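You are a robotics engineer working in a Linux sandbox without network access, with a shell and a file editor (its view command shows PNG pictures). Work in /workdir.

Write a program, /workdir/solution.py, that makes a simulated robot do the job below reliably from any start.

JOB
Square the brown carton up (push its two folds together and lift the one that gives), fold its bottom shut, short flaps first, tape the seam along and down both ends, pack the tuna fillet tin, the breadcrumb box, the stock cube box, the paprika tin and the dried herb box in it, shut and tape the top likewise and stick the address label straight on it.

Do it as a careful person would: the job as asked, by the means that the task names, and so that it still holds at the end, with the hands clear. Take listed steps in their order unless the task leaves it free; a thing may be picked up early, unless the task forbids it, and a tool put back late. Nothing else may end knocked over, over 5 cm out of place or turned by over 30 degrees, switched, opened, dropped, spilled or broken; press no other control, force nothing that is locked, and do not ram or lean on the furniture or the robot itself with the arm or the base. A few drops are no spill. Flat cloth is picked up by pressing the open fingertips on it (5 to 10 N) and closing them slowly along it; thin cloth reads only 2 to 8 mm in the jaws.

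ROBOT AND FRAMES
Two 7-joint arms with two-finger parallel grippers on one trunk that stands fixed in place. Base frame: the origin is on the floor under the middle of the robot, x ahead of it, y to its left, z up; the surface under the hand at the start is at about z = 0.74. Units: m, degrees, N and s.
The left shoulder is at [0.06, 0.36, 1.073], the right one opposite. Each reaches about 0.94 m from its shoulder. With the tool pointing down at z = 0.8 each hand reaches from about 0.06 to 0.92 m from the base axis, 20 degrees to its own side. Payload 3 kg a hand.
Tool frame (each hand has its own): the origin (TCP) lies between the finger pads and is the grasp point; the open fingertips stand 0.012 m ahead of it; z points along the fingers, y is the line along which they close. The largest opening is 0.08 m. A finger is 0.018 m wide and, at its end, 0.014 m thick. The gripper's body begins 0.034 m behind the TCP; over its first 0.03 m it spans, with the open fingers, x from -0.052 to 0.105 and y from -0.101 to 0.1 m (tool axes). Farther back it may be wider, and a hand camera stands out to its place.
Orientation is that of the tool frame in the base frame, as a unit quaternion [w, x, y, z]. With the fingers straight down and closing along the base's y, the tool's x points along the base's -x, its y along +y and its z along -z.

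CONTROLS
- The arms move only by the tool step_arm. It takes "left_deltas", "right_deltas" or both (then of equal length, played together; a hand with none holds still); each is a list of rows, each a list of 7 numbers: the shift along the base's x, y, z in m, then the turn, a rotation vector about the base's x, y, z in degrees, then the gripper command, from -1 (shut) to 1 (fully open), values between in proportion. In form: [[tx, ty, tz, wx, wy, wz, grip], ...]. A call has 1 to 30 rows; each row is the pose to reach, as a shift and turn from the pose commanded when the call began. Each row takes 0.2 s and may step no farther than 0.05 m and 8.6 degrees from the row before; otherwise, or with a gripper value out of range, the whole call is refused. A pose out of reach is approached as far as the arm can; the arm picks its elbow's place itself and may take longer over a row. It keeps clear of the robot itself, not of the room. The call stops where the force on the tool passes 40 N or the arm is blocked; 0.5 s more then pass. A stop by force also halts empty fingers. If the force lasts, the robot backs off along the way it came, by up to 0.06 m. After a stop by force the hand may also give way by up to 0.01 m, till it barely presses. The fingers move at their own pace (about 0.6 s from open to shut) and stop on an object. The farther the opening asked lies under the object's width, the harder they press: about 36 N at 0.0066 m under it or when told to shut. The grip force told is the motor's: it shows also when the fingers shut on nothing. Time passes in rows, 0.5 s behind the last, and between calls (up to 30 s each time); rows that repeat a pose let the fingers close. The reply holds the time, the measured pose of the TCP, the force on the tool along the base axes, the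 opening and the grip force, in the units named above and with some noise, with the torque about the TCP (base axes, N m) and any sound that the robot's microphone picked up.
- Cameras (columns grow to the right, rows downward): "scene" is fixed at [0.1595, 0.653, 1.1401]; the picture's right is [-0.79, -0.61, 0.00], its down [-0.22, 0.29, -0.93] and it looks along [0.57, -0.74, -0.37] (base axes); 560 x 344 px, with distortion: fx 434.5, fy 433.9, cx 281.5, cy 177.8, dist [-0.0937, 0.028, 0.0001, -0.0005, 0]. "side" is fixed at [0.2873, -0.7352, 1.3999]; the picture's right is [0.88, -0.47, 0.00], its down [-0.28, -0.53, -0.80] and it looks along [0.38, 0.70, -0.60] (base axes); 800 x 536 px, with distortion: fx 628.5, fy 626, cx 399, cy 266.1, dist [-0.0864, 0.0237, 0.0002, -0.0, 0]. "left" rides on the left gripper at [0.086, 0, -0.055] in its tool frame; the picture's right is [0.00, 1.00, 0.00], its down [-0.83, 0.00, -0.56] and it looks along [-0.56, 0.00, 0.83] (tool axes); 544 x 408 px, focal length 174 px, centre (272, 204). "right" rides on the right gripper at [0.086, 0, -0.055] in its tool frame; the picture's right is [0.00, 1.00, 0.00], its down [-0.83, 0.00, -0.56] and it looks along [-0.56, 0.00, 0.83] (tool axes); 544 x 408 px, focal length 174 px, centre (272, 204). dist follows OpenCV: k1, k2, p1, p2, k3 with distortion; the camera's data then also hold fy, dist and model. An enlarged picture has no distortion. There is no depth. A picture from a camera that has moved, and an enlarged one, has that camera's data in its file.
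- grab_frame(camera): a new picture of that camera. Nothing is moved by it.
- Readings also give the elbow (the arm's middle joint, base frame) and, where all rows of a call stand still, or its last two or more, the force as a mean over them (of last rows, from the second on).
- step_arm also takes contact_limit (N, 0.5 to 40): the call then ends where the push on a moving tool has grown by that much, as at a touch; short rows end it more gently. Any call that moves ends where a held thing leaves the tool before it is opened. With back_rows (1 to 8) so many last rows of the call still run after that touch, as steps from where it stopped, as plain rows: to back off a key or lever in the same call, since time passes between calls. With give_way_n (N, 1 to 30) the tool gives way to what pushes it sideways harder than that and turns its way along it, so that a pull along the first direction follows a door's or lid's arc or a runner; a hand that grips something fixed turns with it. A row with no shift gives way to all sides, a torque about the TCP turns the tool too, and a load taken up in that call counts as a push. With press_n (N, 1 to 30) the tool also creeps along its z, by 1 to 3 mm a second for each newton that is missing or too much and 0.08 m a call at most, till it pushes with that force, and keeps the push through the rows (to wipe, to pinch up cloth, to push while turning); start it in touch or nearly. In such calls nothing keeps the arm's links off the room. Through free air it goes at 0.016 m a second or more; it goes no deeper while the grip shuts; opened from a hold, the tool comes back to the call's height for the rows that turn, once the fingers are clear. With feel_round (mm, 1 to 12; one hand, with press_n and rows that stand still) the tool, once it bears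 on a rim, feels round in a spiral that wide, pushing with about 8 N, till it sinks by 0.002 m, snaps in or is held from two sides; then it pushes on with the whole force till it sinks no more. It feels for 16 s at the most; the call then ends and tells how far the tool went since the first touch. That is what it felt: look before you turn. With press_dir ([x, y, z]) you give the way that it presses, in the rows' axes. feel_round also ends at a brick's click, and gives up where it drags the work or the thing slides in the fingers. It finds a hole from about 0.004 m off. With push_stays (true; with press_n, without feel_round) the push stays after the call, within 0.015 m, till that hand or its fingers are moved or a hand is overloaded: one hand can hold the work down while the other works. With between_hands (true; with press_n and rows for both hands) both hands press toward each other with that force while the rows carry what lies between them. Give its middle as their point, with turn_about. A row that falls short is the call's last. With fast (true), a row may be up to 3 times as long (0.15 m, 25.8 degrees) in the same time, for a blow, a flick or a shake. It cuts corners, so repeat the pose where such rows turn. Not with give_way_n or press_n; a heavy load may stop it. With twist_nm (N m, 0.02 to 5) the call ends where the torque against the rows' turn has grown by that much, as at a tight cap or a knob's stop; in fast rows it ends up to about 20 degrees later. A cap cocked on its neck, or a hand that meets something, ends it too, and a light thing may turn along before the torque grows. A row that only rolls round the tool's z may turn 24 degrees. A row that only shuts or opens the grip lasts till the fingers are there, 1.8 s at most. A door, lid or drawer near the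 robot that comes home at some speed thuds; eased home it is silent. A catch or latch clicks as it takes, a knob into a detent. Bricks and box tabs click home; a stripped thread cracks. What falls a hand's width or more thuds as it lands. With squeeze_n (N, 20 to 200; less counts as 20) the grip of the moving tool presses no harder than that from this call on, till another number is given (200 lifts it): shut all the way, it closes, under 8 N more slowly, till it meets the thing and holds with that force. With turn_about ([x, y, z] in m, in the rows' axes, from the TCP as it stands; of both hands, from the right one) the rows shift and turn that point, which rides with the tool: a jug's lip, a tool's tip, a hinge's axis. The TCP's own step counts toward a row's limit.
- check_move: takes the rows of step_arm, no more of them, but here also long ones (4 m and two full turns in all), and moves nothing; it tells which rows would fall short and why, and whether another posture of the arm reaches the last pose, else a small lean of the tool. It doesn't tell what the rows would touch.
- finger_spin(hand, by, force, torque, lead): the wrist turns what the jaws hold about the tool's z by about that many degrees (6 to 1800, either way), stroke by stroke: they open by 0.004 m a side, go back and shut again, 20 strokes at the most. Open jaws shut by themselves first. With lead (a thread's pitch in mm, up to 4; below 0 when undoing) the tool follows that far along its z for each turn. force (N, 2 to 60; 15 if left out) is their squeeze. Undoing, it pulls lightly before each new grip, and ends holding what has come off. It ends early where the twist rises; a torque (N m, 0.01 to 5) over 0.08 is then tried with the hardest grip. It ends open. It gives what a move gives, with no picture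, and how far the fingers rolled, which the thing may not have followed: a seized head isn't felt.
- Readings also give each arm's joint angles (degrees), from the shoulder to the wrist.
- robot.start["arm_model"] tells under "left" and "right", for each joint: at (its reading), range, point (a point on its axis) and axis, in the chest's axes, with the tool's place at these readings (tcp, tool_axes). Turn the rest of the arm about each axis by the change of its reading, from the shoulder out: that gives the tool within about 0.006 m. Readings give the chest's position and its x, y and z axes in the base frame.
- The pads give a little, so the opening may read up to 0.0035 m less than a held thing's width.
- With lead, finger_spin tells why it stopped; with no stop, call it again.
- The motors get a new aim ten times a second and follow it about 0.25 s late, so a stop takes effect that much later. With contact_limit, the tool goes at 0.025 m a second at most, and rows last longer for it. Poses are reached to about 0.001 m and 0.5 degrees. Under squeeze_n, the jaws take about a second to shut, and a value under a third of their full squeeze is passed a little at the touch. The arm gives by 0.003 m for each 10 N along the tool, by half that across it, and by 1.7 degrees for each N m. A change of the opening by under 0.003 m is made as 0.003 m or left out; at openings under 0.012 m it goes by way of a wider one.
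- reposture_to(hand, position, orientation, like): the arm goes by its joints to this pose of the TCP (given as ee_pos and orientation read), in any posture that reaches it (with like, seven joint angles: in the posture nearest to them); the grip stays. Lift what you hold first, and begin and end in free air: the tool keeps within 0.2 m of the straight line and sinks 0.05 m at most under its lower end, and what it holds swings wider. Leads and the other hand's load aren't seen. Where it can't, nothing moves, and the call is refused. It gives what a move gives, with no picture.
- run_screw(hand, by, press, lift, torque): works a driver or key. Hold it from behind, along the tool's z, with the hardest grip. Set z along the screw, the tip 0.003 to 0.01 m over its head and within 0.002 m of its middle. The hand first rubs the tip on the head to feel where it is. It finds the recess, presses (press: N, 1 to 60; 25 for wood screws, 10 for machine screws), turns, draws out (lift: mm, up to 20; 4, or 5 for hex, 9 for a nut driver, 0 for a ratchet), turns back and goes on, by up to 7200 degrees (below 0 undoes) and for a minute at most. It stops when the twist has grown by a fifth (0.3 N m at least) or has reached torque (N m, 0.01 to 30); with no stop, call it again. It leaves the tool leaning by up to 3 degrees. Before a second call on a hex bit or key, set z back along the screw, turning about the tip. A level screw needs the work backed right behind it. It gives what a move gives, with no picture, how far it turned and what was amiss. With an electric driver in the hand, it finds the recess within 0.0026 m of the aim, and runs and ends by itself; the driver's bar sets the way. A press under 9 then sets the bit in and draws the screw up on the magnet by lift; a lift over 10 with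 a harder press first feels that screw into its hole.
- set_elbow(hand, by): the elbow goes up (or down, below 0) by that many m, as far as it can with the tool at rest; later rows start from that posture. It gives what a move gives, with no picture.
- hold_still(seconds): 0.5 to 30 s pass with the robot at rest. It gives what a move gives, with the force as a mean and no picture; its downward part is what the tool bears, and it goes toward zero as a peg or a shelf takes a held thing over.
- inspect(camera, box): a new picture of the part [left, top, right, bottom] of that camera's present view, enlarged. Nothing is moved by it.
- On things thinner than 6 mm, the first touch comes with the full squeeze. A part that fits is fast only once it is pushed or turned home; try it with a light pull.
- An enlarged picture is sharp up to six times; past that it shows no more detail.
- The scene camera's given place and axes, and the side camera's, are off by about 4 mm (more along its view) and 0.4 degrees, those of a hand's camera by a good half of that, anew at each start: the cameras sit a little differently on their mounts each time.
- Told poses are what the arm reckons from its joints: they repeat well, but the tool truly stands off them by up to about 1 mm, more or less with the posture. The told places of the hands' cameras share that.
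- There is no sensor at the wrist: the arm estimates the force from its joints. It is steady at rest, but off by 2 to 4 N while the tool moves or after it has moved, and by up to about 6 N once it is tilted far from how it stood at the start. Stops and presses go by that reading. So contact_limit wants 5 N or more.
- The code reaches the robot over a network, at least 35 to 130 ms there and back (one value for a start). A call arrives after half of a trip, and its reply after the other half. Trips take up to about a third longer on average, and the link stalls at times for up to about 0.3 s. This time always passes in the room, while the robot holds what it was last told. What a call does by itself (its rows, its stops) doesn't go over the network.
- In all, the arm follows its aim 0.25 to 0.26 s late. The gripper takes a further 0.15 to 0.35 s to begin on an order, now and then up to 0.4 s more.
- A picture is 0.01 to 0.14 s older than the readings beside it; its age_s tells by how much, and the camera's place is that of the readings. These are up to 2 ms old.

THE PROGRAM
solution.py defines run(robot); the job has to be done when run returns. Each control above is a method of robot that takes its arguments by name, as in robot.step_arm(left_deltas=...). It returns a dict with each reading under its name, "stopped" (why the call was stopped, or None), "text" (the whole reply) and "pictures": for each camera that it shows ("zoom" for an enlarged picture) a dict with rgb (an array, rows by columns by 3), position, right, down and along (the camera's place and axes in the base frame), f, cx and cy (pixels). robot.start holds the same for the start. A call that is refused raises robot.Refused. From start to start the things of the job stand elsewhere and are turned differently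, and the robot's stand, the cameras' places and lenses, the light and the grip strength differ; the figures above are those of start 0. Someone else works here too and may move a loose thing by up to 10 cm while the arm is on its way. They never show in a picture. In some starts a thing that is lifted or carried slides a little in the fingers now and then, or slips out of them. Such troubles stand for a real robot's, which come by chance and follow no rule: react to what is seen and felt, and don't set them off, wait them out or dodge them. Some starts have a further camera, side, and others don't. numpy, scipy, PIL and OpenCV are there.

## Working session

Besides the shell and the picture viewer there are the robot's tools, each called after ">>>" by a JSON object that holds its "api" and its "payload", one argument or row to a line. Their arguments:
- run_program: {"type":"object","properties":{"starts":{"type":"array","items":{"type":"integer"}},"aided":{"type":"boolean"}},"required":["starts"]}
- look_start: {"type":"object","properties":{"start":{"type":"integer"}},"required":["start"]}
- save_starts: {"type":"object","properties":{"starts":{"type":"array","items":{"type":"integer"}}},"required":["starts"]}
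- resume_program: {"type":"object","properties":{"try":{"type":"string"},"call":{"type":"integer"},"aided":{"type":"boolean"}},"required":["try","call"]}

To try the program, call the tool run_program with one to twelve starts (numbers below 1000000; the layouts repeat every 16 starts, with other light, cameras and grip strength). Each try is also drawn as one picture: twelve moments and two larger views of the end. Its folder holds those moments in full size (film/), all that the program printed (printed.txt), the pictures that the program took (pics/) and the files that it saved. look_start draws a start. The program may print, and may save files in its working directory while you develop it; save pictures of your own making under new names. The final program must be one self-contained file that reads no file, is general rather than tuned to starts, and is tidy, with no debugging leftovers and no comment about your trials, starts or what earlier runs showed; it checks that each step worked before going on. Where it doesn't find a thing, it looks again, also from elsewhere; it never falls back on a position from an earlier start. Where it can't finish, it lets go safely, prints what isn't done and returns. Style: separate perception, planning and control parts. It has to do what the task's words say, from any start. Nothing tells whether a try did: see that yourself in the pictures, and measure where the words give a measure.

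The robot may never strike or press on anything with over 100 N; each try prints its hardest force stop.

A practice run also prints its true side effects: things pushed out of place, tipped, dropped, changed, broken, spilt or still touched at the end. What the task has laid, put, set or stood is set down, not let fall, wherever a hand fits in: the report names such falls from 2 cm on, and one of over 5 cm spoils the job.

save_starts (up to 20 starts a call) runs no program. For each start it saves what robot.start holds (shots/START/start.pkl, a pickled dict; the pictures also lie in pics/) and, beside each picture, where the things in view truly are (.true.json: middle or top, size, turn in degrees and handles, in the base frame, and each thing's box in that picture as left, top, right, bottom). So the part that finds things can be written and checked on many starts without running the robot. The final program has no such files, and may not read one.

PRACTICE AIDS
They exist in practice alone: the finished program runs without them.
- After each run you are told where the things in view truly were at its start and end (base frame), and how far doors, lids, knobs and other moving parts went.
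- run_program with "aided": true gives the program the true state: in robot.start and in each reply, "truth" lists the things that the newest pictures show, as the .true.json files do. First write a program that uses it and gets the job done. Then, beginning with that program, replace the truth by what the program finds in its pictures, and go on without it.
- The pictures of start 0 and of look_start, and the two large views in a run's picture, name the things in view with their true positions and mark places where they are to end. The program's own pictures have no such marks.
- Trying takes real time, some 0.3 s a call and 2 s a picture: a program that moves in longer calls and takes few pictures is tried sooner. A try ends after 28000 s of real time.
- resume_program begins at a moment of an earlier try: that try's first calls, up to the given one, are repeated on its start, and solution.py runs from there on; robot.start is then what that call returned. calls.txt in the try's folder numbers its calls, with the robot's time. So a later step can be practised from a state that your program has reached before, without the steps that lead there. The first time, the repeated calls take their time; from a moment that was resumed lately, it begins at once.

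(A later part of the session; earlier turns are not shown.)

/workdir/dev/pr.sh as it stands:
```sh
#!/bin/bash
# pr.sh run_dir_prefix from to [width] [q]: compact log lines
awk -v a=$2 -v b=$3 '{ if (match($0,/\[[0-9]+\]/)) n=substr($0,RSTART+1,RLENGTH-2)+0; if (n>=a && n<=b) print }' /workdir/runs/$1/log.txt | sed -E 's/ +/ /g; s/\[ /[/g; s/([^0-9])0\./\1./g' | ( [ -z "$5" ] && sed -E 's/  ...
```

>>> {"api": "run_program", "payload": {
  "starts": [109,108,113,114,115,117,118,119]
}}

```text
start 109: the program ran to its end; ended at 332 s after 153 calls; force stops 0; side effects: none; picture: runs/085_start109/film.png
truly, at the start (base frame, m): brown carton middle [0.752, -0.209, 0.744], turned -93.0 degrees; tuna fillet tin middle [0.575, 0.111, 0.753], turned -83.0 degrees; brown carton inside top [0.713, -0.207, 0.82], turned -93.0 degrees; breadcrumb box middle [0.672, 0.137, 0.756], turned -65.0 degrees; stock cube box middle [0.71, 0.022, 0.752], turned -50.0 degrees; paprika tin middle [0.608, -0.023, 0.755], turned 4.0 degrees; dried herb box middle [0.78, 0.153, 0.753], turned -176.0 degrees; address label middle [0.84, 0.001, 0.815], turned -101.0 degrees; slim hot pepper tuna can middle [0.605, 0.263, 0.768], turned -65.0 degrees; slim sweet corn tuna can middle [0.688, 0.263, 0.768], turned -65.0 degrees; slim sweet corn tuna can middle [0.605, 0.345, 0.768], turned -125.0 degrees; slim sweet pepper tuna can middle [0.688, 0.345, 0.768], turned -45.0 degrees; slim sweet pepper tuna can middle [0.771, 0.263, 0.768], turned -125.0 degrees; brown carton back bottom flap middle [0.661, -0.355, 0.753], turned to 0.0 degrees (shut 90.0, open 0.0); brown carton front bottom flap middle [0.669, -0.205, 0.744], turned to 0.0 degrees (shut 90.0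, open 0.0); brown carton left bottom flap middle [0.674, -0.17, 0.75], turned to 0.0 degrees (shut 90.0, open 0.0)
truly, at the end (base frame, m): brown carton middle [0.621, -0.222, 0.863], turned -179.0 degrees; tuna fillet tin middle [0.575, 0.111, 0.753], turned -83.0 degrees; brown carton inside top [0.622, -0.298, 0.903], turned -179.0 degrees; breadcrumb box middle [0.672, 0.137, 0.756], turned -65.0 degrees; stock cube box middle [0.71, 0.022, 0.752], turned -50.0 degrees; paprika tin middle [0.608, -0.023, 0.755], turned 4.0 degrees; dried herb box middle [0.78, 0.153, 0.753], turned -176.0 degrees; address label middle [0.84, 0.001, 0.815], turned -101.0 degrees; brown carton back bottom flap middle [0.623, -0.345, 0.932], turned to 52.4 degrees (shut 90.0, open 0.0); brown carton back wall middle [0.623, -0.375, 0.863], turned to 90.1 degrees (shut 90.0, open 0.0); stepped side middle [0.735, 0.51, 0.835], turned 0.0 degrees; stepped side middle [0.735, 0.465, 0.835], turned 0.0 degrees; brown carton left bottom flap middle [0.696, -0.297, 0.907], turned to 87.1 degrees (shut 90.0, open 0.0); header sign middle [0.735, 0.42, 0.778], turned -180.0 degrees; red plug middle [0.575, -0.775, 0.746], turned -90.0 degrees; brown carton right bottom flap middle [0.548, -0.299, 0.907], turned to 87.1 degrees (shut 90.0, open 0.0)
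truly, parts that move: brown carton back bottom flap turns from 90 (shut) to 0 (open) degrees: 0 at the start, -87.7 to 90.3 on the way, 52.4 at the end; brown carton front bottom flap turns from 90 (shut) to 0 (open) degrees: 0 at the start, -89.8 to 90.3 on the way, 52.4 at the end; brown carton left bottom flap turns from 90 (shut) to 0 (open) degrees: 0 at the start, 0 to 119.2 on the way, 87.1 at the end; brown carton right bottom flap turns from 90 (shut) to 0 (open) degrees: -0 at the start, -0 to 119.9 on the way, 87.1 at the end; brown carton back wall turns from 90 (shut) to 0 (open) degrees: 178 at the start, 45 to 178 on the way, 90.1 at the end; brown carton left wall turns from 90 (shut) to 0 (open) degrees: 2 at the start, 2 to 92.4 on the way, 89.9 at the end; brown carton right wall turns from 90 (shut) to 0 (open) degrees: 2 at the start, 2 to 135 on the way, 89.9 at the end; brown carton right top flap turns from 90 (shut) to 0 (open) degrees: -0 at the start, -0 to -0 on the way, 0 at the end
[106] Trying again: the tape gun has slipped.
[122] Could not shut and tape the bottom: the tape gun is not to be seen.
[137] Could not shut and tape the bottom: the tape gun is not to be seen.
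[151] Could not shut and tape the bottom: the tape gun is not to be seen.

start 108: the program ran to its end; ended at 1130 s after 542 calls; force stops 0; side effects: none; picture: runs/085_start108/film.png
truly, at the start (base frame, m): brown carton middle [0.678, -0.299, 0.744], turned -106.0 degrees; tuna fillet tin middle [0.596, 0.073, 0.753], turned -79.0 degrees; brown carton inside top [0.64, -0.288, 0.82], turned -106.0 degrees; breadcrumb box middle [0.712, 0.04, 0.756], turned 124.0 degrees; stock cube box middle [0.845, 0.116, 0.752], turned 122.0 degrees; paprika tin middle [0.572, -0.064, 0.755], turned 25.0 degrees; dried herb box middle [0.734, -0.083, 0.753], turned -177.0 degrees; address label middle [0.817, -0.008, 0.815], turned -91.0 degrees; brown carton back bottom flap middle [0.555, -0.419, 0.753], turned to 0.0 degrees (shut 90.0, open 0.0); brown carton back wall middle [0.636, -0.443, 0.753], turned to 178.0 degrees (shut 90.0, open 0.0); brown carton front bottom flap middle [0.598, -0.276, 0.744], turned to 0.0 degrees (shut 90.0, open 0.0); brown carton right bottom flap middle [0.549, -0.454, 0.746], turned to -0.0 degrees (shut 90.0, open 0.0); brown carton left bottom flap middle [0.611, -0.243, 0.75], turned to 0.0 degrees (shut 90.0, open 0.0); brown carton left wall middle [0.688, -0.266, 0.75], turned to 2.0 degrees (shut 90.0, open 0.0); brown carton back top flap middle [0.716, -0.467, 0.753], turned to 0.0 degrees (shut 90.0, open 0.0); brown carton front top flap middle [0.758, -0.323, 0.744], turned to 0.0 degrees (shut 90.0, open 0.0)
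truly, at the end (base frame, m): brown carton middle [0.634, -0.235, 0.789], turned 1.0 degrees; tuna fillet tin middle [0.688, -0.31, 0.763], turned -179.0 degrees; brown carton inside top [0.635, -0.311, 0.75], turned 1.0 degrees; breadcrumb box middle [0.586, -0.311, 0.766], turned 0.0 degrees; stock cube box middle [0.636, -0.361, 0.757], turned -180.0 degrees; paprika tin middle [0.643, -0.321, 0.793], turned 91.0 degrees; dried herb box middle [0.634, -0.26, 0.758], turned -179.0 degrees; address label middle [0.638, -0.282, 0.837], turned -90.0 degrees; red tape gun middle [0.759, -0.665, 0.769], turned 20.0 degrees; stepped side middle [0.735, 0.46, 0.835], turned 0.0 degrees; brown carton back top flap middle [0.634, -0.35, 0.835], turned to 90.0 degrees (shut 90.0, open 0.0); stepped side middle [0.735, 0.415, 0.835], turned 0.0 degrees; brown carton back wall middle [0.635, -0.388, 0.789], turned to 89.6 degrees (shut 90.0, open 0.0); red plug middle [0.576, -0.825, 0.746], turned -90.0 degrees; panel rest middle [0.735, 0.415, 0.75], turned -90.0 degrees; header sign middle [0.735, 0.37, 0.778], turned -180.0 degrees
truly, parts that move: brown carton back bottom flap turns from 90 (shut) to 0 (open) degrees: 0 at the start, -87.5 to 90.3 on the way, 90 at the end; brown carton back wall turns from 90 (shut) to 0 (open) degrees: 178 at the start, 45 to 178 on the way, 89.6 at the end; brown carton front bottom flap turns from 90 (shut) to 0 (open) degrees: 0 at the start, -88.9 to 90.3 on the way, 90 at the end; brown carton right bottom flap turns from 90 (shut) to 0 (open) degrees: -0 at the start, -0 to 119.9 on the way, 89.7 at the end; brown carton left bottom flap turns from 90 (shut) to 0 (open) degrees: 0 at the start, 0 to 119.9 on the way, 89.7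 at the end; brown carton left wall turns from 90 (shut) to 0 (open) degrees: 2 at the start, 2 to 135 on the way, 90.4 at the end; brown carton back top flap turns from 90 (shut) to 0 (open) degrees: 0 at the start, -163 to 90.3 on the way, 90 at the end; brown carton front top flap turns from 90 (shut) to 0 (open) degrees: 0 at the start, -162.7 to 90.3 on the way, 90.3 at the end
[542] FINISHED 542

start 113: the program ran to its end; ended at 1075 s after 545 calls; force stops 0; side effects: none; picture: runs/085_start113/film.png
truly, at the start (base frame, m): brown carton middle [0.673, -0.21, 0.744], turned -84.0 degrees; tuna fillet tin middle [0.571, 0.124, 0.753], turned -96.0 degrees; brown carton inside top [0.634, -0.214, 0.82], turned -84.0 degrees; breadcrumb box middle [0.705, 0.108, 0.756], turned -94.0 degrees; stock cube box middle [0.563, -0.001, 0.752], turned -91.0 degrees; paprika tin middle [0.633, 0.008, 0.755], turned -75.0 degrees; dried herb box middle [0.736, 0.013, 0.753], turned -85.0 degrees; address label middle [0.839, 0.1, 0.815], turned -114.0 degrees; slim hot pepper tuna can middle [0.605, 0.263, 0.768], turned -65.0 degrees; brown carton back bottom flap middle [0.605, -0.368, 0.753], turned to 0.0 degrees (shut 90.0, open 0.0); brown carton right bottom flap middle [0.612, -0.402, 0.746], turned to -0.0 degrees (shut 90.0, open 0.0); brown carton back wall middle [0.688, -0.36, 0.753], turned to 178.0 degrees (shut 90.0, open 0.0); slim sweet corn tuna can middle [0.605, 0.345, 0.768], turned -125.0 degrees; brown carton front bottom flap middle [0.59, -0.219, 0.744], turned to 0.0 degrees (shut 90.0, open 0.0); brown carton right wall middle [0.692, -0.395, 0.746], turned to 2.0 degrees (shut 90.0, open 0.0); slim sweet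 corn tuna can middle [0.688, 0.263, 0.768], turned -65.0 degrees
truly, at the end (base frame, m): brown carton middle [0.636, -0.217, 0.789], turned 0.0 degrees; tuna fillet tin middle [0.691, -0.295, 0.763], turned 179.0 degrees; brown carton inside top [0.636, -0.293, 0.75], turned 0.0 degrees; breadcrumb box middle [0.581, -0.294, 0.765], turned 0.0 degrees; stock cube box middle [0.636, -0.346, 0.757], turned 179.0 degrees; paprika tin middle [0.64, -0.302, 0.794], turned -90.0 degrees; dried herb box middle [0.637, -0.242, 0.758], turned 180.0 degrees; address label middle [0.636, -0.264, 0.837], turned -91.0 degrees; red tape gun middle [0.708, -0.64, 0.769], turned 15.0 degrees; stepped side middle [0.735, 0.51, 0.835], turned 0.0 degrees; stepped side middle [0.735, 0.465, 0.835], turned 0.0 degrees; red plug middle [0.576, -0.775, 0.746], turned -90.0 degrees; header sign middle [0.735, 0.42, 0.778], turned -180.0 degrees; brown carton back top flap middle [0.636, -0.332, 0.835], turned to 90.0 degrees (shut 90.0, open 0.0); panel rest middle [0.735, 0.465, 0.75], turned -90.0 degrees; brown carton back wall middle [0.636, -0.37, 0.789], turned to 90.1 degrees (shut 90.0, open 0.0)
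truly, parts that move: brown carton back bottom flap turns from 90 (shut) to 0 (open) degrees: 0 at the start, -88.3 to 90.3 on the way, 90 at the end; brown carton right bottom flap turns from 90 (shut) to 0 (open) degrees: -0 at the start, -0 to 120.4 on the way, 89.7 at the end; brown carton back wall turns from 90 (shut) to 0 (open) degrees: 178 at the start, 45 to 178 on the way, 90.1 at the end; brown carton front bottom flap turns from 90 (shut) to 0 (open) degrees: 0 at the start, -89.4 to 90.3 on the way, 90 at the end; brown carton right wall turns from 90 (shut) to 0 (open) degrees: 2 at the start, 2 to 135 on the way, 89.9 at the end; brown carton left bottom flap turns from 90 (shut) to 0 (open) degrees: 0 at the start, 0 to 120.7 on the way, 89.7 at the end; brown carton left wall turns from 90 (shut) to 0 (open) degrees: 2 at the start, 2 to 90.1 on the way, 89.9 at the end; brown carton left top flap turns from 90 (shut) to 0 (open) degrees: 0 at the start, 0 to 120.6 on the way, 90 at the end
[158] Trying again: the tape does not take.
[545] FINISHED 545

start 114: the program ran to its end; ended at 1109 s after 526 calls; force stops 0; side effects: none; picture: runs/085_start114/film.png
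truly, at the start (base frame, m): brown carton middle [0.71, -0.24, 0.744], turned -57.0 degrees; tuna fillet tin middle [0.567, 0.155, 0.753], turned 94.0 degrees; brown carton inside top [0.677, -0.262, 0.82], turned -57.0 degrees; breadcrumb box middle [0.68, 0.085, 0.756], turned -113.0 degrees; stock cube box middle [0.661, -0.015, 0.752], turned 171.0 degrees; paprika tin middle [0.803, 0.175, 0.755], turned 84.0 degrees; dried herb box middle [0.556, 0.008, 0.753], turned 7.0 degrees; address label middle [0.785, 0.039, 0.815], turned -101.0 degrees; brown carton left bottom flap middle [0.624, -0.254, 0.75], turned to 0.0 degrees (shut 90.0, open 0.0); brown carton front bottom flap middle [0.639, -0.286, 0.744], turned to 0.0 degrees (shut 90.0, open 0.0); brown carton left wall middle [0.691, -0.211, 0.75], turned to 2.0 degrees (shut 90.0, open 0.0); slim hot pepper tuna can middle [0.605, 0.263, 0.768], turned -65.0 degrees; slim sweet corn tuna can middle [0.688, 0.263, 0.768], turned -65.0 degrees; brown carton back bottom flap middle [0.72, -0.412, 0.753], turned to 0.0 degrees (shut 90.0, open 0.0); brown carton left top flap middle [0.758, -0.168, 0.75], turned to 0.0 degrees (shut 90.0, open 0.0); brown carton front top flap middle [0.78, -0.195, 0.744], turned to 0.0 degrees (shut 90.0, open 0.0)
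truly, at the end (base frame, m): brown carton middle [0.633, -0.223, 0.789], turned 1.0 degrees; tuna fillet tin middle [0.686, -0.3, 0.763], turned 1.0 degrees; brown carton inside top [0.635, -0.3, 0.75], turned 1.0 degrees; breadcrumb box middle [0.577, -0.302, 0.765], turned 1.0 degrees; stock cube box middle [0.632, -0.352, 0.757], turned -178.0 degrees; paprika tin middle [0.638, -0.31, 0.794], turned 91.0 degrees; dried herb box middle [0.631, -0.249, 0.758], turned 1.0 degrees; address label middle [0.634, -0.272, 0.837], turned -89.0 degrees; stepped side middle [0.735, 0.51, 0.835], turned 0.0 degrees; stepped side middle [0.735, 0.465, 0.835], turned 0.0 degrees; red tape gun middle [0.788, -0.627, 0.769], turned 24.0 degrees; brown carton back top flap middle [0.63, -0.339, 0.835], turned to 90.0 degrees (shut 90.0, open 0.0); header sign middle [0.735, 0.42, 0.778], turned -180.0 degrees; red plug middle [0.576, -0.775, 0.746], turned -90.0 degrees; panel rest middle [0.735, 0.465, 0.75], turned -90.0 degrees; brown carton back wall middle [0.631, -0.377, 0.789], turned to 87.9 degrees (shut 90.0, open 0.0)
truly, parts that move: brown carton left bottom flap turns from 90 (shut) to 0 (open) degrees: 0 at the start, 0 to 119.8 on the way, 89.7 at the end; brown carton front bottom flap turns from 90 (shut) to 0 (open) degrees: 0 at the start, -89.4 to 90.3 on the way, 90 at the end; brown carton left wall turns from 90 (shut) to 0 (open) degrees: 2 at the start, 2 to 135 on the way, 92.1 at the end; brown carton back bottom flap turns from 90 (shut) to 0 (open) degrees: 0 at the start, -87.3 to 90.3 on the way, 90 at the end; brown carton left top flap turns from 90 (shut) to 0 (open) degrees: 0 at the start, 0 to 120 on the way, 89.9 at the end; brown carton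 front top flap turns from 90 (shut) to 0 (open) degrees: 0 at the start, -160.2 to 90.3 on the way, 90.3 at the end; brown carton right bottom flap turns from 90 (shut) to 0 (open) degrees: -0 at the start, -0 to 120 on the way, 89.7 at the end; brown carton back wall turns from 90 (shut) to 0 (open) degrees: 178 at the start, 45 to 178 on the way, 87.9 at the end
[375] Could not shut and tape the top: a pose was not reached.
[397] Could not shut and tape the top: a pose was not reached.
[526] FINISHED 526

start 115: the program ran to its end; ended at 832 s after 379 calls; force stops 0; side effects: none; picture: runs/085_start115/film.png
truly, at the start (base frame, m): brown carton middle [0.683, -0.233, 0.744], turned -100.0 degrees; tuna fillet tin middle [0.588, 0.154, 0.753], turned 34.0 degrees; brown carton inside top [0.644, -0.226, 0.82], turned -100.0 degrees; breadcrumb box middle [0.712, 0.149, 0.756], turned -67.0 degrees; stock cube box middle [0.562, 0.043, 0.752], turned -84.0 degrees; paprika tin middle [0.717, 0.021, 0.755], turned -124.0 degrees; dried herb box middle [0.882, -0.128, 0.754], turned -59.0 degrees; address label middle [0.85, 0.065, 0.815], turned -77.0 degrees; slim hot pepper tuna can middle [0.605, 0.263, 0.768], turned -65.0 degrees; slim sweet corn tuna can middle [0.688, 0.263, 0.768], turned -65.0 degrees; brown carton back bottom flap middle [0.574, -0.366, 0.753], turned to 0.0 degrees (shut 90.0, open 0.0); brown carton front bottom flap middle [0.6, -0.218, 0.744], turned to 0.0 degrees (shut 90.0, open 0.0); slim sweet corn tuna can middle [0.605, 0.345, 0.768], turned -125.0 degrees; brown carton left bottom flap middle [0.61, -0.184, 0.75], turned to 0.0 degrees (shut 90.0, open 0.0); brown carton right bottom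 flap middle [0.572, -0.401, 0.746], turned to -0.0 degrees (shut 90.0, open 0.0); slim sweet pepper tuna can middle [0.771, 0.263, 0.768], turned -125.0 degrees
truly, at the end (base frame, m): brown carton middle [0.644, -0.22, 0.789], turned -1.0 degrees; tuna fillet tin middle [0.691, -0.297, 0.763], turned -1.0 degrees; brown carton inside top [0.643, -0.297, 0.75], turned -1.0 degrees; breadcrumb box middle [0.585, -0.296, 0.765], turned -1.0 degrees; stock cube box middle [0.638, -0.349, 0.757], turned -1.0 degrees; paprika tin middle [0.643, -0.305, 0.794], turned -91.0 degrees; dried herb box middle [0.871, -0.118, 0.755], turned -59.0 degrees; address label middle [0.85, 0.065, 0.815], turned -77.0 degrees; brown carton back top flap middle [0.635, -0.411, 0.839], turned to -83.8 degrees (shut 90.0, open 0.0); stepped side middle [0.735, 0.51, 0.835], turned 0.0 degrees; red tape gun middle [0.764, -0.64, 0.769], turned 17.0 degrees; stepped side middle [0.735, 0.465, 0.835], turned 0.0 degrees; red plug middle [0.575, -0.775, 0.746], turned -90.0 degrees; header sign middle [0.735, 0.42, 0.778], turned -180.0 degrees; panel rest middle [0.735, 0.465, 0.75], turned -90.0 degrees; brown carton back wall middle [0.636, -0.373, 0.789], turned to 88.0 degrees (shut 90.0, open 0.0)
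truly, parts that move: brown carton back bottom flap turns from 90 (shut) to 0 (open) degrees: 0 at the start, -87 to 90.3 on the way, 90 at the end; brown carton front bottom flap turns from 90 (shut) to 0 (open) degrees: 0 at the start, -88.9 to 90.3 on the way, 90.1 at the end; brown carton left bottom flap turns from 90 (shut) to 0 (open) degrees: 0 at the start, 0 to 118.6 on the way, 89.8 at the end; brown carton right bottom flap turns from 90 (shut) to 0 (open) degrees: -0 at the start, -0 to 119.4 on the way, 89.7 at the end; brown carton back wall turns from 90 (shut) to 0 (open) degrees: 178 at the start, 45 to 178 on the way, 88 at the end; brown carton right wall turns from 90 (shut) to 0 (open) degrees: 2 at the start, 2 to 135 on the way, 92 at the end; brown carton left wall turns from 90 (shut) to 0 (open) degrees: 2 at the start, 2 to 92.1 on the way, 92 at the end; brown carton right top flap turns from 90 (shut) to 0 (open) degrees: -0 at the start, -4.2 to 0.2 on the way, -1.3 at the end
[320] Trying again: the fingers land on something.
[329] Could not pack the dried herb box: stopped in row 4 (right hand): the arm was blocked (hand on something outside); the commanded pose is now the measured one.
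[344] Trying again: the fingers land on something.
[353] Could not pack the dried herb box: stopped in row 4 (right hand): the arm was blocked (hand on something outside); the commanded pose is now the measured one.
[368] Trying again: the fingers land on something.
[377] Could not pack the dried herb box: stopped in row 4 (right hand): the arm was blocked (hand on something outside); the commanded pose is now the measured one.

start 117: the program ran to its end; ended at 1042 s after 500 calls; force stops 0; side effects: none; picture: runs/085_start117/film.png
truly, at the start (base frame, m): brown carton middle [0.621, -0.209, 0.744], turned -83.0 degrees; tuna fillet tin middle [0.585, 0.136, 0.753], turned -82.0 degrees; brown carton inside top [0.582, -0.214, 0.82], turned -83.0 degrees; breadcrumb box middle [0.678, 0.098, 0.756], turned -71.0 degrees; stock cube box middle [0.554, 0.002, 0.752], turned 50.0 degrees; paprika tin middle [0.643, -0.012, 0.755], turned 77.0 degrees; dried herb box middle [0.71, -0.005, 0.753], turned -88.0 degrees; address label middle [0.796, 0.097, 0.815], turned -109.0 degrees; slim hot pepper tuna can middle [0.605, 0.263, 0.768], turned -65.0 degrees; slim sweet corn tuna can middle [0.688, 0.263, 0.768], turned -65.0 degrees; brown carton back bottom flap middle [0.557, -0.368, 0.753], turned to 0.0 degrees (shut 90.0, open 0.0); brown carton right bottom flap middle [0.566, -0.402, 0.746], turned to -0.0 degrees (shut 90.0, open 0.0); brown carton back wall middle [0.64, -0.357, 0.753], turned to 178.0 degrees (shut 90.0, open 0.0); label feeder middle [0.821, 0.089, 0.777], turned -109.0 degrees; slim sweet pepper tuna can middle [0.771, 0.263, 0.768], turned -125.0 degrees; brown carton right wall middle [0.645, -0.392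, 0.746], turned to 2.0 degrees (shut 90.0, open 0.0)
truly, at the end (base frame, m): brown carton middle [0.633, -0.21, 0.789], turned 2.0 degrees; tuna fillet tin middle [0.69, -0.284, 0.763], turned 2.0 degrees; brown carton inside top [0.635, -0.287, 0.75], turned 2.0 degrees; breadcrumb box middle [0.586, -0.287, 0.766], turned -178.0 degrees; stock cube box middle [0.637, -0.339, 0.757], turned 2.0 degrees; paprika tin middle [0.643, -0.298, 0.793], turned 92.0 degrees; dried herb box middle [0.633, -0.236, 0.758], turned -178.0 degrees; address label middle [0.637, -0.257, 0.837], turned -89.0 degrees; red tape gun middle [0.69, -0.608, 0.769], turned 11.0 degrees; stepped side middle [0.735, 0.51, 0.835], turned 0.0 degrees; stepped side middle [0.735, 0.465, 0.835], turned 0.0 degrees; red plug middle [0.576, -0.775, 0.746], turned -90.0 degrees; header sign middle [0.735, 0.42, 0.778], turned -180.0 degrees; panel rest middle [0.735, 0.465, 0.75], turned -90.0 degrees; brown carton back top flap middle [0.636, -0.325, 0.835], turned to 90.0 degrees (shut 90.0, open 0.0); brown carton back wall middle [0.637, -0.364, 0.789], turned to 89.9 degrees (shut 90.0, open 0.0)
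truly, parts that move: brown carton back bottom flap turns from 90 (shut) to 0 (open) degrees: 0 at the start, -87.7 to 90.3 on the way, 90 at the end; brown carton right bottom flap turns from 90 (shut) to 0 (open) degrees: -0 at the start, -0 to 120.2 on the way, 89.7 at the end; brown carton back wall turns from 90 (shut) to 0 (open) degrees: 178 at the start, 45 to 178 on the way, 89.9 at the end; brown carton right wall turns from 90 (shut) to 0 (open) degrees: 2 at the start, 2 to 135 on the way, 90.1 at the end; brown carton front bottom flap turns from 90 (shut) to 0 (open) degrees: 0 at the start, -89.1 to 90.3 on the way, 90 at the end; brown carton back top flap turns from 90 (shut) to 0 (open) degrees: 0 at the start, -162.7 to 90.3 on the way, 90 at the end; brown carton left wall turns from 90 (shut) to 0 (open) degrees: 2 at the start, 2 to 135 on the way, 90.1 at the end; brown carton left top flap turns from 90 (shut) to 0 (open) degrees: 0 at the start, 0 to 120.8 on the way, 90 at the end
[500] FINISHED 500

start 118: the program ran to its end; ended at 1148 s after 555 calls; force stops 0; side effects: none; picture: runs/085_start118/film.png
truly, at the start (base frame, m): brown carton middle [0.659, -0.235, 0.744], turned -106.0 degrees; tuna fillet tin middle [0.569, 0.104, 0.753], turned -80.0 degrees; brown carton inside top [0.621, -0.224, 0.82], turned -106.0 degrees; breadcrumb box middle [0.697, 0.166, 0.756], turned -19.0 degrees; stock cube box middle [0.537, -0.009, 0.752], turned -64.0 degrees; paprika tin middle [0.761, -0.068, 0.757], turned -178.0 degrees; dried herb box middle [0.68, 0.047, 0.753], turned 168.0 degrees; address label middle [0.83, 0.069, 0.815], turned -78.0 degrees; brown carton back bottom flap middle [0.538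, -0.356, 0.753], turned to 0.0 degrees (shut 90.0, open 0.0); slim sweet corn tuna can middle [0.688, 0.263, 0.768], turned -65.0 degrees; brown carton front bottom flap middle [0.578, -0.212, 0.744], turned to 0.0 degrees (shut 90.0, open 0.0); slim hot pepper tuna can middle [0.605, 0.263, 0.768], turned -65.0 degrees; brown carton left bottom flap middle [0.591, -0.179, 0.75], turned to 0.0 degrees (shut 90.0, open 0.0); brown carton right bottom flap middle [0.532, -0.391, 0.746], turned to -0.0 degrees (shut 90.0, open 0.0); slim sweet pepper tuna can middle [0.771, 0.263, 0.768], turned -125.0 degrees; brown carton back wall middle [0.619, -0.379, 0.753], turned to 178.0 degrees (shut 90.0, open 0.0)
truly, at the end (base frame, m): brown carton middle [0.637, -0.222, 0.789], turned 1.0 degrees; tuna fillet tin middle [0.693, -0.3, 0.763], turned -178.0 degrees; brown carton inside top [0.639, -0.299, 0.75], turned 1.0 degrees; breadcrumb box middle [0.587, -0.302, 0.766], turned -179.0 degrees; stock cube box middle [0.636, -0.351, 0.757], turned 2.0 degrees; paprika tin middle [0.645, -0.311, 0.793], turned 91.0 degrees; dried herb box middle [0.636, -0.248, 0.758], turned -178.0 degrees; address label middle [0.638, -0.268, 0.837], turned -89.0 degrees; stepped side middle [0.735, 0.51, 0.835], turned 0.0 degrees; red tape gun middle [0.743, -0.62, 0.769], turned 8.0 degrees; stepped side middle [0.735, 0.465, 0.835], turned 0.0 degrees; header sign middle [0.735, 0.42, 0.778], turned -180.0 degrees; red plug middle [0.575, -0.775, 0.746], turned -90.0 degrees; brown carton back top flap middle [0.634, -0.338, 0.835], turned to 90.0 degrees (shut 90.0, open 0.0); panel rest middle [0.735, 0.465, 0.75], turned -90.0 degrees; brown carton back wall middle [0.635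, -0.376, 0.789], turned to 87.8 degrees (shut 90.0, open 0.0)
truly, parts that move: brown carton back bottom flap turns from 90 (shut) to 0 (open) degrees: 0 at the start, -86.4 to 90.3 on the way, 90 at the end; brown carton front bottom flap turns from 90 (shut) to 0 (open) degrees: 0 at the start, -88.3 to 90.3 on the way, 90 at the end; brown carton left bottom flap turns from 90 (shut) to 0 (open) degrees: 0 at the start, 0 to 119.4 on the way, 89.7 at the end; brown carton right bottom flap turns from 90 (shut) to 0 (open) degrees: -0 at the start, -0 to 119.8 on the way, 89.7 at the end; brown carton back wall turns from 90 (shut) to 0 (open) degrees: 178 at the start, 45 to 178 on the way, 87.8 at the end; brown carton left wall turns from 90 (shut) to 0 (open) degrees: 2 at the start, 2 to 92.4 on the way, 92.2 at the end; brown carton right wall turns from 90 (shut) to 0 (open) degrees: 2 at the start, 2 to 135 on the way, 92.2 at the end; brown carton back top flap turns from 90 (shut) to 0 (open) degrees: 0 at the start, -160.4 to 90.3 on the way, 90 at the end
[400] Trying again: stopped in row 9 (right hand): the arm was blocked; the commanded pose is now the measured one.
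[407] Could not shut and tape the top: stopped in row 1 (left hand): the arm was blocked (forearm on the other arm); the commanded pose is now the measured one.
[555] FINISHED 555

start 119: the program ran to its end; ended at 979 s after 468 calls; force stops 0; side effects: none; picture: runs/085_start119/film.png
truly, at the start (base frame, m): brown carton middle [0.701, -0.222, 0.744], turned -92.0 degrees; tuna fillet tin middle [0.568, 0.157, 0.753], turned -89.0 degrees; brown carton inside top [0.661, -0.22, 0.82], turned -92.0 degrees; breadcrumb box middle [0.674, 0.133, 0.756], turned -71.0 degrees; stock cube box middle [0.582, 0.056, 0.752], turned -86.0 degrees; paprika tin middle [0.662, 0.028, 0.755], turned -92.0 degrees; dried herb box middle [0.76, -0.01, 0.753], turned -92.0 degrees; address label middle [0.853, 0.043, 0.815], turned -111.0 degrees; brown carton back bottom flap middle [0.611, -0.369, 0.753], turned to 0.0 degrees (shut 90.0, open 0.0); brown carton front bottom flap middle [0.617, -0.219, 0.744], turned to 0.0 degrees (shut 90.0, open 0.0); brown carton left bottom flap middle [0.622, -0.184, 0.75], turned to 0.0 degrees (shut 90.0, open 0.0); brown carton back wall middle [0.695, -0.372, 0.753], turned to 178.0 degrees (shut 90.0, open 0.0); brown carton right bottom flap middle [0.614, -0.404, 0.746], turned to -0.0 degrees (shut 90.0, open 0.0); brown carton left wall middle [0.702, -0.187, 0.75], turned to 2.0 degrees (shut 90.0, open 0.0); brown carton right wall middle [0.694, -0.407, 0.746], turned to 2.0 degrees (shut 90.0, open 0.0); slim hot pepper tuna can middle [0.605, 0.263, 0.768], turned -65.0 degrees
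truly, at the end (base frame, m): brown carton middle [0.637, -0.22, 0.789], turned 0.0 degrees; tuna fillet tin middle [0.69, -0.299, 0.763], turned -180.0 degrees; brown carton inside top [0.637, -0.297, 0.75], turned 0.0 degrees; breadcrumb box middle [0.579, -0.299, 0.765], turned -180.0 degrees; stock cube box middle [0.633, -0.349, 0.757], turned -180.0 degrees; paprika tin middle [0.638, -0.307, 0.794], turned -90.0 degrees; dried herb box middle [0.633, -0.245, 0.758], turned -179.0 degrees; address label middle [0.636, -0.266, 0.837], turned -90.0 degrees; stepped side middle [0.735, 0.51, 0.835], turned 0.0 degrees; stepped side middle [0.735, 0.465, 0.835], turned 0.0 degrees; red tape gun middle [0.777, -0.637, 0.769], turned 4.0 degrees; red plug middle [0.575, -0.775, 0.746], turned -90.0 degrees; header sign middle [0.735, 0.42, 0.778], turned -180.0 degrees; brown carton back top flap middle [0.632, -0.336, 0.835], turned to 90.0 degrees (shut 90.0, open 0.0); panel rest middle [0.735, 0.465, 0.75], turned -90.0 degrees; brown carton back wall middle [0.633, -0.374, 0.789], turned to 88.2 degrees (shut 90.0, open 0.0)
truly, parts that move: brown carton back bottom flap turns from 90 (shut) to 0 (open) degrees: 0 at the start, -86.6 to 90.3 on the way, 90 at the end; brown carton front bottom flap turns from 90 (shut) to 0 (open) degrees: 0 at the start, -88.8 to 90.3 on the way, 90 at the end; brown carton left bottom flap turns from 90 (shut) to 0 (open) degrees: 0 at the start, 0 to 118.2 on the way, 89.7 at the end; brown carton back wall turns from 90 (shut) to 0 (open) degrees: 178 at the start, 45 to 178 on the way, 88.2 at the end; brown carton right bottom flap turns from 90 (shut) to 0 (open) degrees: -0 at the start, -0 to 119.4 on the way, 89.7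 at the end; brown carton left wall turns from 90 (shut) to 0 (open) degrees: 2 at the start, 2 to 92 on the way, 91.8 at the end; brown carton right wall turns from 90 (shut) to 0 (open) degrees: 2 at the start, 2 to 135 on the way, 91.8 at the end; brown carton right top flap turns from 90 (shut) to 0 (open) degrees: -0 at the start, -0 to 119.1 on the way, 90 at the end
[468] FINISHED 468
```

```bash
cd /workdir; dev/pr.sh 085_start109 101 122 150; echo; dev/pr.sh 085_start114 366 378 250 q; dev/pr.sh 085_start114 394 398 250 q; echo; dev/pr.sh 085_start118 380 410 220 q
```

```text
 [101] take_gun R p[.746 -.657 .797] F[0 0 -3] o22 g29 
 [102] lay_tape R p[.609 -.516 .948] F[3 0 -2] o22 g29 
 [103] lay_tape R p[.63 -.48 .956] F[1 0 -3] o22 g29 
 find_seat [104] [.088 -.004 . ]
 [105] lay_tape R p[.799 -.317 1.051] F[3 1 0] o23 g29 
 find_seat [106] [. . .089]
Trying again: the tape gun has slipped.
 [107] withdraw_gun R p[.809 -.436 1.061] F[1 1 -6] o22 g29 right hand out of reach, approached as far as the arm can: row 8 (row 8: the arm is stretc
 [108] withdraw_gun R p[.81 -.435 1.062] F[2 2 -5] o22 g29 right hand out of reach, approached as far as the arm can: row 1 (row 1: the arm is stretch
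 [109] withdraw_gun R p[.81 -.436 1.064] F[1 2 -4] o22 g29 right hand out of reach, approached as far as the arm can: row 1 (row 1: the arm is stretch
 [110] put_gun_down R p[.81 -.436 1.064] F[1 3 0] o49 g0 
 [111] put_gun_down R p[.81 -.436 1.05 ] F[1 0 1] o49 g0 
 [112] seal L p[.57 -.31 .926] F[1 3 11] o60 g0 
 [113] locate R p[.636 -.487 1.11 ] F[3 0 0] o79 g0 
 LOCATE [114] seen (.6355,-.3171) yaw -.2 skew 92.4 flaps [90 90 90 90] s.88 | true None
 [115] search R p[.66 -.612 1.05 ] F[0 -1 2] o79 g0 
 find_gun [116] None
 [117] search R p[.661 -.502 1.049] F[3 1 1] o79 g0 
 find_gun [118] None
 [119] search R p[.66 -.702 1.049] F[2 0 0] o79 g0 
 find_gun [120] None
 [121] search R p[.66 -.382 1.05 ] F[0 -1 -2] o79 g0 
 find_gun [122] None
Could not shut and tape the bottom: the tape gun is not to be seen.

 [366] shut_long_flaps R p[.688 -.329 .852] F[-3 -6 10] o60 g0 q-142,-57,121,100,89,93,38 
 [367] shut_long_flaps L p[.57 -.295 .855] F[2 -1 5] o60 g1 q65,58,-14,82,21,-2,-4 
 [368] shut_long_flaps L p[.57 -.295 .851] F[2 0 10] o60 g0 q65,59,-13,81,21,-4,-4 
 [369] shut_long_flaps R p[.69 -.486 .946] F[1 1 -2] o60 g0 q-159,-56,116,87,80,107,38 
 [370] locate R p[.648 -.469 1.086] F[1 -1 -2] o80 g0 q-137,-32,105,98,50,91,-105 
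 [371] locate R p[.641 -.467 1.111] F[1 0 -2] o80 g0 q-133,-27,104,98,43,88,-127 
 LOCATE [372] seen (.6418,-.2973) yaw .6 skew 87.4 flaps [90 90 90 90] s.90 | true None
 [373] search R p[.659 -.611 1.05 ] F[1 0 0] o80 g0 q-145,-52,98,93,52,83,-52 
 find_gun [374] Gun(hub=array([.821, -.606, .79 ]), yaw=np.float64(23.13333891945264))
 [375] take_gun R p[.734 -.651 1.05 ] F[2 2 1] o50 g0 q-163,-69,93,64,70,97,-67 right hand out of reach, approached as far as the arm can: row 5 (row 5: joint 1 at its end (1 is at the shoulder); short by .023 m and 5.0 degrees) 
Could not shut and tape the top: a pose was not reached.
 [376] let_go L p[.534 -.261 .925] F[2 -3 2] o60 g0 q69,42,-15,100,21,-5,-5 
 [377] let_go L p[.534 -.261 1.024] F[1 -4 2] o60 g0 q75,33,-24,100,19,5,-2 left hand out of reach, approached as far as the arm can: row 4 (row 4: the arm would meet the other arm; short by .026 m and .0 degrees) 
 [378] let_go R p[.734 -.652 1.05 ] F[2 0 1] o50 g0 q-163,-69,93,64,70,97,-67 right hand out of reach, approached as far as the arm can: row 2 (row 2: the arm would meet the other arm; short by .035 m and 7.0 degrees) 
 LOCATE [394] seen (.6412,-.3006) yaw .5 skew 87.4 flaps [90 90 90 90] s.85 | true None
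 [395] search R p[.66 -.611 1.05 ] F[2 1 1] o80 g0 q-145,-71,82,91,71,97,-58 
 find_gun [396] Gun(hub=array([.821, -.606, .79 ]), yaw=np.float64(23.166219363328693))
 [397] take_gun R p[.736 -.651 1.051] F[4 2 -1] o50 g0 q-164,-70,91,64,71,98,-67 right hand out of reach, approached as far as the arm can: row 5 (row 5: joint 1 at its end (1 is at the shoulder); short by .021 m and 5.0 degrees) 
Could not shut and tape the top: a pose was not reached.
 [398] let_go L p[.533 -.261 .924] F[1 -4 2] o60 g0 q66,42,-15,101,-1,-6,15 

 [380] shut_long_flaps R p[.642 -.485 .967] F[1 2 1] o80 g0 q-132,-32,114,113,35,58,-126 
 [381] fold_long_flap R p[.683 -.502 .945] F[0 1 -1] o60 g0 q-159,-51,119,90,71,99,13 
 [382] fold_long_flap R p[.69 -.445 .821] F[2 1 -1] o60 g0 q-157,-64,122,91,87,98,33 
 [383] fold_long_flap R p[.689 -.339 .875] F[0 -3 3] o60 g0 q-142,-56,119,100,87,95,39 
 [384] fold_long_flap R p[.689 -.327 .854] F[1 -1 4] o60 g0 q-141,-57,120,100,89,93,38 
 [385] shut_long_flaps R p[.689 -.326 .851] F[-2 -1 11] o60 g0 q-142,-58,121,100,89,93,38 
 [386] shut_long_flaps L p[.57 -.295 .855] F[2 0 1] o60 g1 q65,58,-14,82,22,-3,-5 
 [387] shut_long_flaps L p[.57 -.295 .851] F[1 0 6] o60 g1 q65,59,-13,81,22,-4,-5 
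 [388] shut_long_flaps R p[.69 -.485 .947] F[1 2 0] o60 g0 q-158,-56,115,87,80,108,38 
 [389] locate R p[.648 -.469 1.088] F[3 2 -1] o80 g0 q-136,-33,104,98,51,91,-106 
 [390] locate R p[.642 -.466 1.111] F[3 0 -2] o80 g0 q-133,-28,103,98,44,89,-128 
 LOCATE [391] seen (.6428,-.3002) yaw .4 skew 87.3 flaps [90 90 90 90] s.83 | true None
 [392] search R p[.659 -.611 1.051] F[3 2 -1] o80 g0 q-144,-53,96,93,53,83,-52 
 find_gun [393] Gun(hub=array([.781, -.607, .79 ]), yaw=np.float64(7.12647193841644))
 [394] take_gun R p[.701 -.641 .922] F[3 1 -2] o50 g0 q-156,-63,110,86,60,74,-60 
 find_gun [395] Gun(hub=array([.781, -.606, .79 ]), yaw=np.float64(7.31497624037746))
 [396] take_gun R p[.711 -.639 .817] F[2 2 0] o50 g0 q-160,-71,117,83,66,67,-60 
 [397] take_gun R p[.711 -.639 .772] F[3 1 0] o50 g0 q-162,-74,120,81,68,64,-60 
 [398] take_gun R p[.711 -.639 .772] F[3 2 -1] o22 g31 q-161,-74,120,81,68,64,-60 
 [399] take_gun R p[.711 -.64 .797] F[2 2 -4] o22 g31 q-161,-73,118,82,66,66,-60 
 [400] lay_tape R p[.618 -.54 .798] F[3 2 -4] o22 g31 q-138,-62,116,113,71,58,-59 stopped in row 9 (right hand): the arm was blocked; the commanded pose is now the measured
Trying again: stopped in row 9 (right hand): the arm was blocked; the commanded pose is now the measured one.
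 find_seat [401] [-1.889 -.005 . ]
 [402] skim R p[.617 -.54 .797] F[3 2 -4] o22 g31 q-138,-62,116,113,71,58,-59 stopped in row 1 (left hand): the arm was blocked (forearm on the other arm); the commande
 find_seat [403] [-1.895 -.005 . ]
 [404] skim R p[.617 -.54 .798] F[3 2 -4] o22 g31 q-138,-62,116,113,71,58,-60 stopped in row 1 (left hand): the arm was blocked (forearm on the other arm); the commande
 find_seat [405] [-1.799 -.005 . ]
 [406] skim R p[.617 -.54 .798] F[3 2 -4] o22 g30 q-138,-62,116,113,71,58,-60 stopped in row 1 (left hand): the arm was blocked (forearm on the other arm); the commande
 [407] put_gun_down R p[.617 -.54 .799] F[3 1 0] o50 g0 q-138,-62,116,113,71,58,-59 stopped in row 1 (left hand): the arm was blocked (forearm on the other arm); the commande
Could not shut and tape the top: stopped in row 1 (left hand): the arm was blocked (forearm on the other arm); the commanded pose is now the measured one.
 [408] let_go L p[.569 -.294 .861] F[0 -1 3] o60 g0 q65,57,-14,83,17,-4,0 stopped in row 2 (left hand): the arm was blocked (hand on something outside); the command
 [409] let_go R p[.616 -.539 .898] F[3 1 -1] o50 g0 q-132,-55,105,115,62,64,-56 
 [410] let_go L p[.569 -.294 .993] F[1 0 -3] o60 g0 q58,42,-8,88,-14,6,22 left hand out of reach, approached as far as the arm can: row 4 (row 4: the arm would meet the other arm; short by .017 m and .0 degrees) stopped 
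```

```bash
cd /workdir && dev/pr.sh 085_start113 100 162 120; echo; dev/pr.sh 085_start115 296 332 200
```

```text
 [100] take_gun R p[.673 -.666 .771] F[0 0 1] o22 g20 
 [101] take_gun R p[.672 -.666 .796] F[0 1 -4] o22 g20 
 [102] lay_tape R p[.61 -.509 .952] F[1 -1 -4] o22 g20 
 [103] lay_tape R p[.634 -.478 .955] F[1 -1 -6] o22 g20 
 find_seat [104] [.535 -.003 . ]
 [105] lay_tape R p[.798 -.31 1.048] F[0 -1 -5] o22 g20 
 find_seat [106] [.722 -.003 . ]
 [107] roll R p[.79 -.311 1.048] F[1 0 -5] o22 g20 
 [108] roll R p[.782 -.311 1.048] F[2 -2 -6] o22 g20 
 [109] roll R p[.78 -.311 1.049] F[2 -2 -4] o22 g20 
 [110] roll R p[.778 -.311 1.048] F[2 -1 -4] o22 g20 
 [111] roll R p[.776 -.31 1.048] F[3 0 -5] o22 g20 
 [112] roll R p[.775 -.311 1.049] F[3 0 -5] o22 g20 
 [113] roll R p[.773 -.311 1.048] F[4 0 -5] o22 g21 
 [114] roll R p[.771 -.311 1.048] F[5 0 -6] o22 g20 
 [115] roll R p[.769 -.311 1.048] F[4 -1 -6] o22 g20 heard: rip 
 [116] roll R p[.768 -.311 1.062] F[4 -1 -7] o22 g20 
 [117] roll R p[.768 -.312 1.079] F[5 -1 -5] o22 g20 
 [118] roll R p[.767 -.311 1.079] F[5 0 -5] o22 g20 
 [119] roll R p[.765 -.311 1.08 ] F[6 0 -7] o23 g20 heard: rip 
 [120] roll R p[.772 -.311 1.085] F[1 -2 -5] o22 g20 
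 find_seat [121] [-.097 -.004 . ]
 [122] roll R p[.693 -.312 1.101] F[1 -1 -6] o22 g20 
 [123] roll R p[.693 -.312 1.099] F[0 0 -5] o22 g20 
 [124] roll R p[.693 -.312 1.098] F[-1 -1 -5] o22 g19 
 [125] roll R p[.693 -.312 1.097] F[-1 -1 0] o22 g20 heard: rip 
 [126] roll R p[.682 -.312 1.097] F[2 1 1] o22 g19 
 [127] roll R p[.67 -.312 1.097] F[2 -1 3] o22 g19 heard: rip 
 [128] roll R p[.658 -.312 1.096] F[3 0 1] o22 g20 heard: rip 
 [129] roll R p[.647 -.313 1.096] F[3 -1 2] o22 g20 
 [130] roll R p[.636 -.313 1.096] F[3 0 3] o22 g20 heard: rip 
 [131] roll R p[.624 -.314 1.097] F[4 -1 3] o22 g20 
 [132] roll R p[.612 -.314 1.096] F[3 -1 4] o22 g20 heard: rip 
 [133] lay_tape L p[.565 -.212 .968] F[-2 -2 -1] o60 g0 
 [134] lay_tape L p[.653 -.257 .928] F[-1 0 -4] o60 g0 
 [135] lay_tape L p[.653 -.258 .925] F[-6 -2 14] o60 g1 
 [136] roll R p[.585 -.314 1.091] F[2 -2 2] o22 g20 heard: rip 
 [137] roll R p[.558 -.315 1.086] F[1 -1 0] o22 g20 
 [138] roll R p[.532 -.315 1.078] F[2 -1 0] o22 g20 heard: rip 
 [139] roll R p[.507 -.316 1.07 ] F[3 -2 -2] o22 g20 heard: rip 
 [140] roll R p[.482 -.316 1.061] F[1 -2 -2] o22 g20 
 [141] roll R p[.471 -.317 1.06 ] F[1 0 1] o22 g20 heard: rip 
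 [142] roll R p[.459 -.317 1.06 ] F[2 -1 0] o22 g20 heard: rip 
 [143] roll R p[.448 -.317 1.06 ] F[2 -2 0] o22 g20 
 [144] roll R p[.436 -.318 1.06 ] F[2 -1 0] o22 g20 heard: rip 
 [145] roll R p[.425 -.318 1.06 ] F[3 -1 0] o22 g20 heard: rip 
 [146] roll R p[.412 -.318 1.06 ] F[1 -1 0] o22 g20 
 [147] roll R p[.38 -.319 1.032] F[-1 -2 -3] o22 g20 
 [148] roll R p[.387 -.319 1.032] F[0 -1 -4] o22 g20 
 [149] roll R p[.39 -.319 1.031] F[0 -2 -5] o22 g20 
 [150] roll R p[.391 -.319 1.032] F[0 -2 -5] o22 g20 
 [151] roll R p[.394 -.319 1.032] F[0 -1 -5] o22 g20 
 [152] roll R p[.395 -.319 1.031] F[0 -1 -5] o22 g20 
 [153] roll R p[.397 -.319 1.032] F[-3 0 -6] o22 g20 heard: rip 
 [154] roll R p[.398 -.32 1.007] F[-2 0 -2] o22 g20 
 [155] roll R p[.399 -.319 1.006] F[-3 -1 -3] o22 g20 
 [156] roll R p[.401 -.319 1.007] F[-4 -1 -3] o23 g20 
 [157] roll R p[.403 -.319 1.006] F[-4 0 -3] o23 g20 
 [158] roll R p[.405 -.319 1.006] F[-4 -1 -3] o23 g20 
Trying again: the tape does not take.
 [159] withdraw_gun R p[.397 -.483 1.019] F[1 -1 -6] o23 g20 heard: snap 
 find_seat [160] [-5.384 -.009 . ]
 [161] skim R p[.605 -.527 .913] F[1 2 -4] o22 g20 
 [162] skim R p[.609 -.546 .786] F[0 0 0] o22 g20 

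 [296] look_closely R p[.815 -.141 .964] F[1 -1 0] o40 g0 
 [297] look_closely R p[.823 -.12 .922] F[0 -1 -2] o40 g0 
 [299] approach R p[.648 -.6 1.079] F[-1 2 -2] o40 g0 
 [300] approach R p[.641 -.62 1.08 ] F[0 1 -1] o40 g0 
 [301] search L p[.68 .07 1.051] F[1 0 0] o80 g0 
 [303] look_closely L p[.64 .62 1.08] F[0 0 1] o80 g0 
 [304] look_closely R p[.848 -.13 .88 ] F[0 0 -2] o0 g29 
 [306] look_closely R p[.841 -.127 .882] F[0 2 -1] o0 g29 
 [308] drag R p[.885 -.128 .786] F[1 0 -2] o0 g29 
 [309] drag R p[.886 -.128 .782] F[2 1 4] o0 g29 
 [310] drag R p[.864 -.116 .783] F[5 -1 7] o0 g29 
 [311] drag R p[.822 -.114 .879] F[0 0 0] o0 g29 
 [312] approach R p[.64 -.62 1.079] F[1 1 0] o0 g30 
 [313] search L p[.68 .07 1.05] F[0 -1 0] o80 g0 
 [315] look_closely L p[.64 .62 1.081] F[2 1 0] o80 g0 
 [316] look_closely R p[.827 -.174 .968] F[-1 -1 -2] o75 g0 
 [317] look_closely R p[.843 -.136 .869] F[0 -1 1] o75 g0 
 [319] pick R p[.857 -.126 .811] F[0 0 -1] o75 g0 
 [320] pick R p[.875 -.121 .784] F[0 -1 -1] o75 g0 stopped in row 13 (right hand): the arm was blocked (hand on something outside); the comma
Trying again: the fingers land on something.
 [321] transfer R p[.855 -.132 .879] F[0 0 0] o75 g0 
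 [322] approach R p[.657 -.582 1.077] F[0 0 -1] o75 g0 
 [323] approach R p[.639 -.62 1.079] F[-1 -1 0] o75 g0 
 [324] search L p[.681 .069 1.051] F[1 1 0] o80 g0 
 [326] look_closely L p[.64 .62 1.081] F[-1 2 1] o80 g0 
 [327] look_closely R p[.845 -.143 .883] F[0 0 -2] o0 g33 
 [329] drag R p[.873 -.113 .801] F[0 0 -2] o0 g33 stopped in row 4 (right hand): the arm was blocked (hand on something outside); the comman
Could not pack the dried herb box: stopped in row 4 (right hand): the arm was blocked (hand on something outside); the commanded pose is now the measured one.
 [330] let_go R p[.853 -.135 .894] F[0 0 -1] o0 g33 
 [331] let_go R p[.64 -.62 1.08] F[1 -1 0] o0 g32 
 [332] locate L p[.639 -.126 1.111] F[0 1 1] o80 g0 R p[.639 -.466 1.109] F[-2 0 -1] o80 g0 
```

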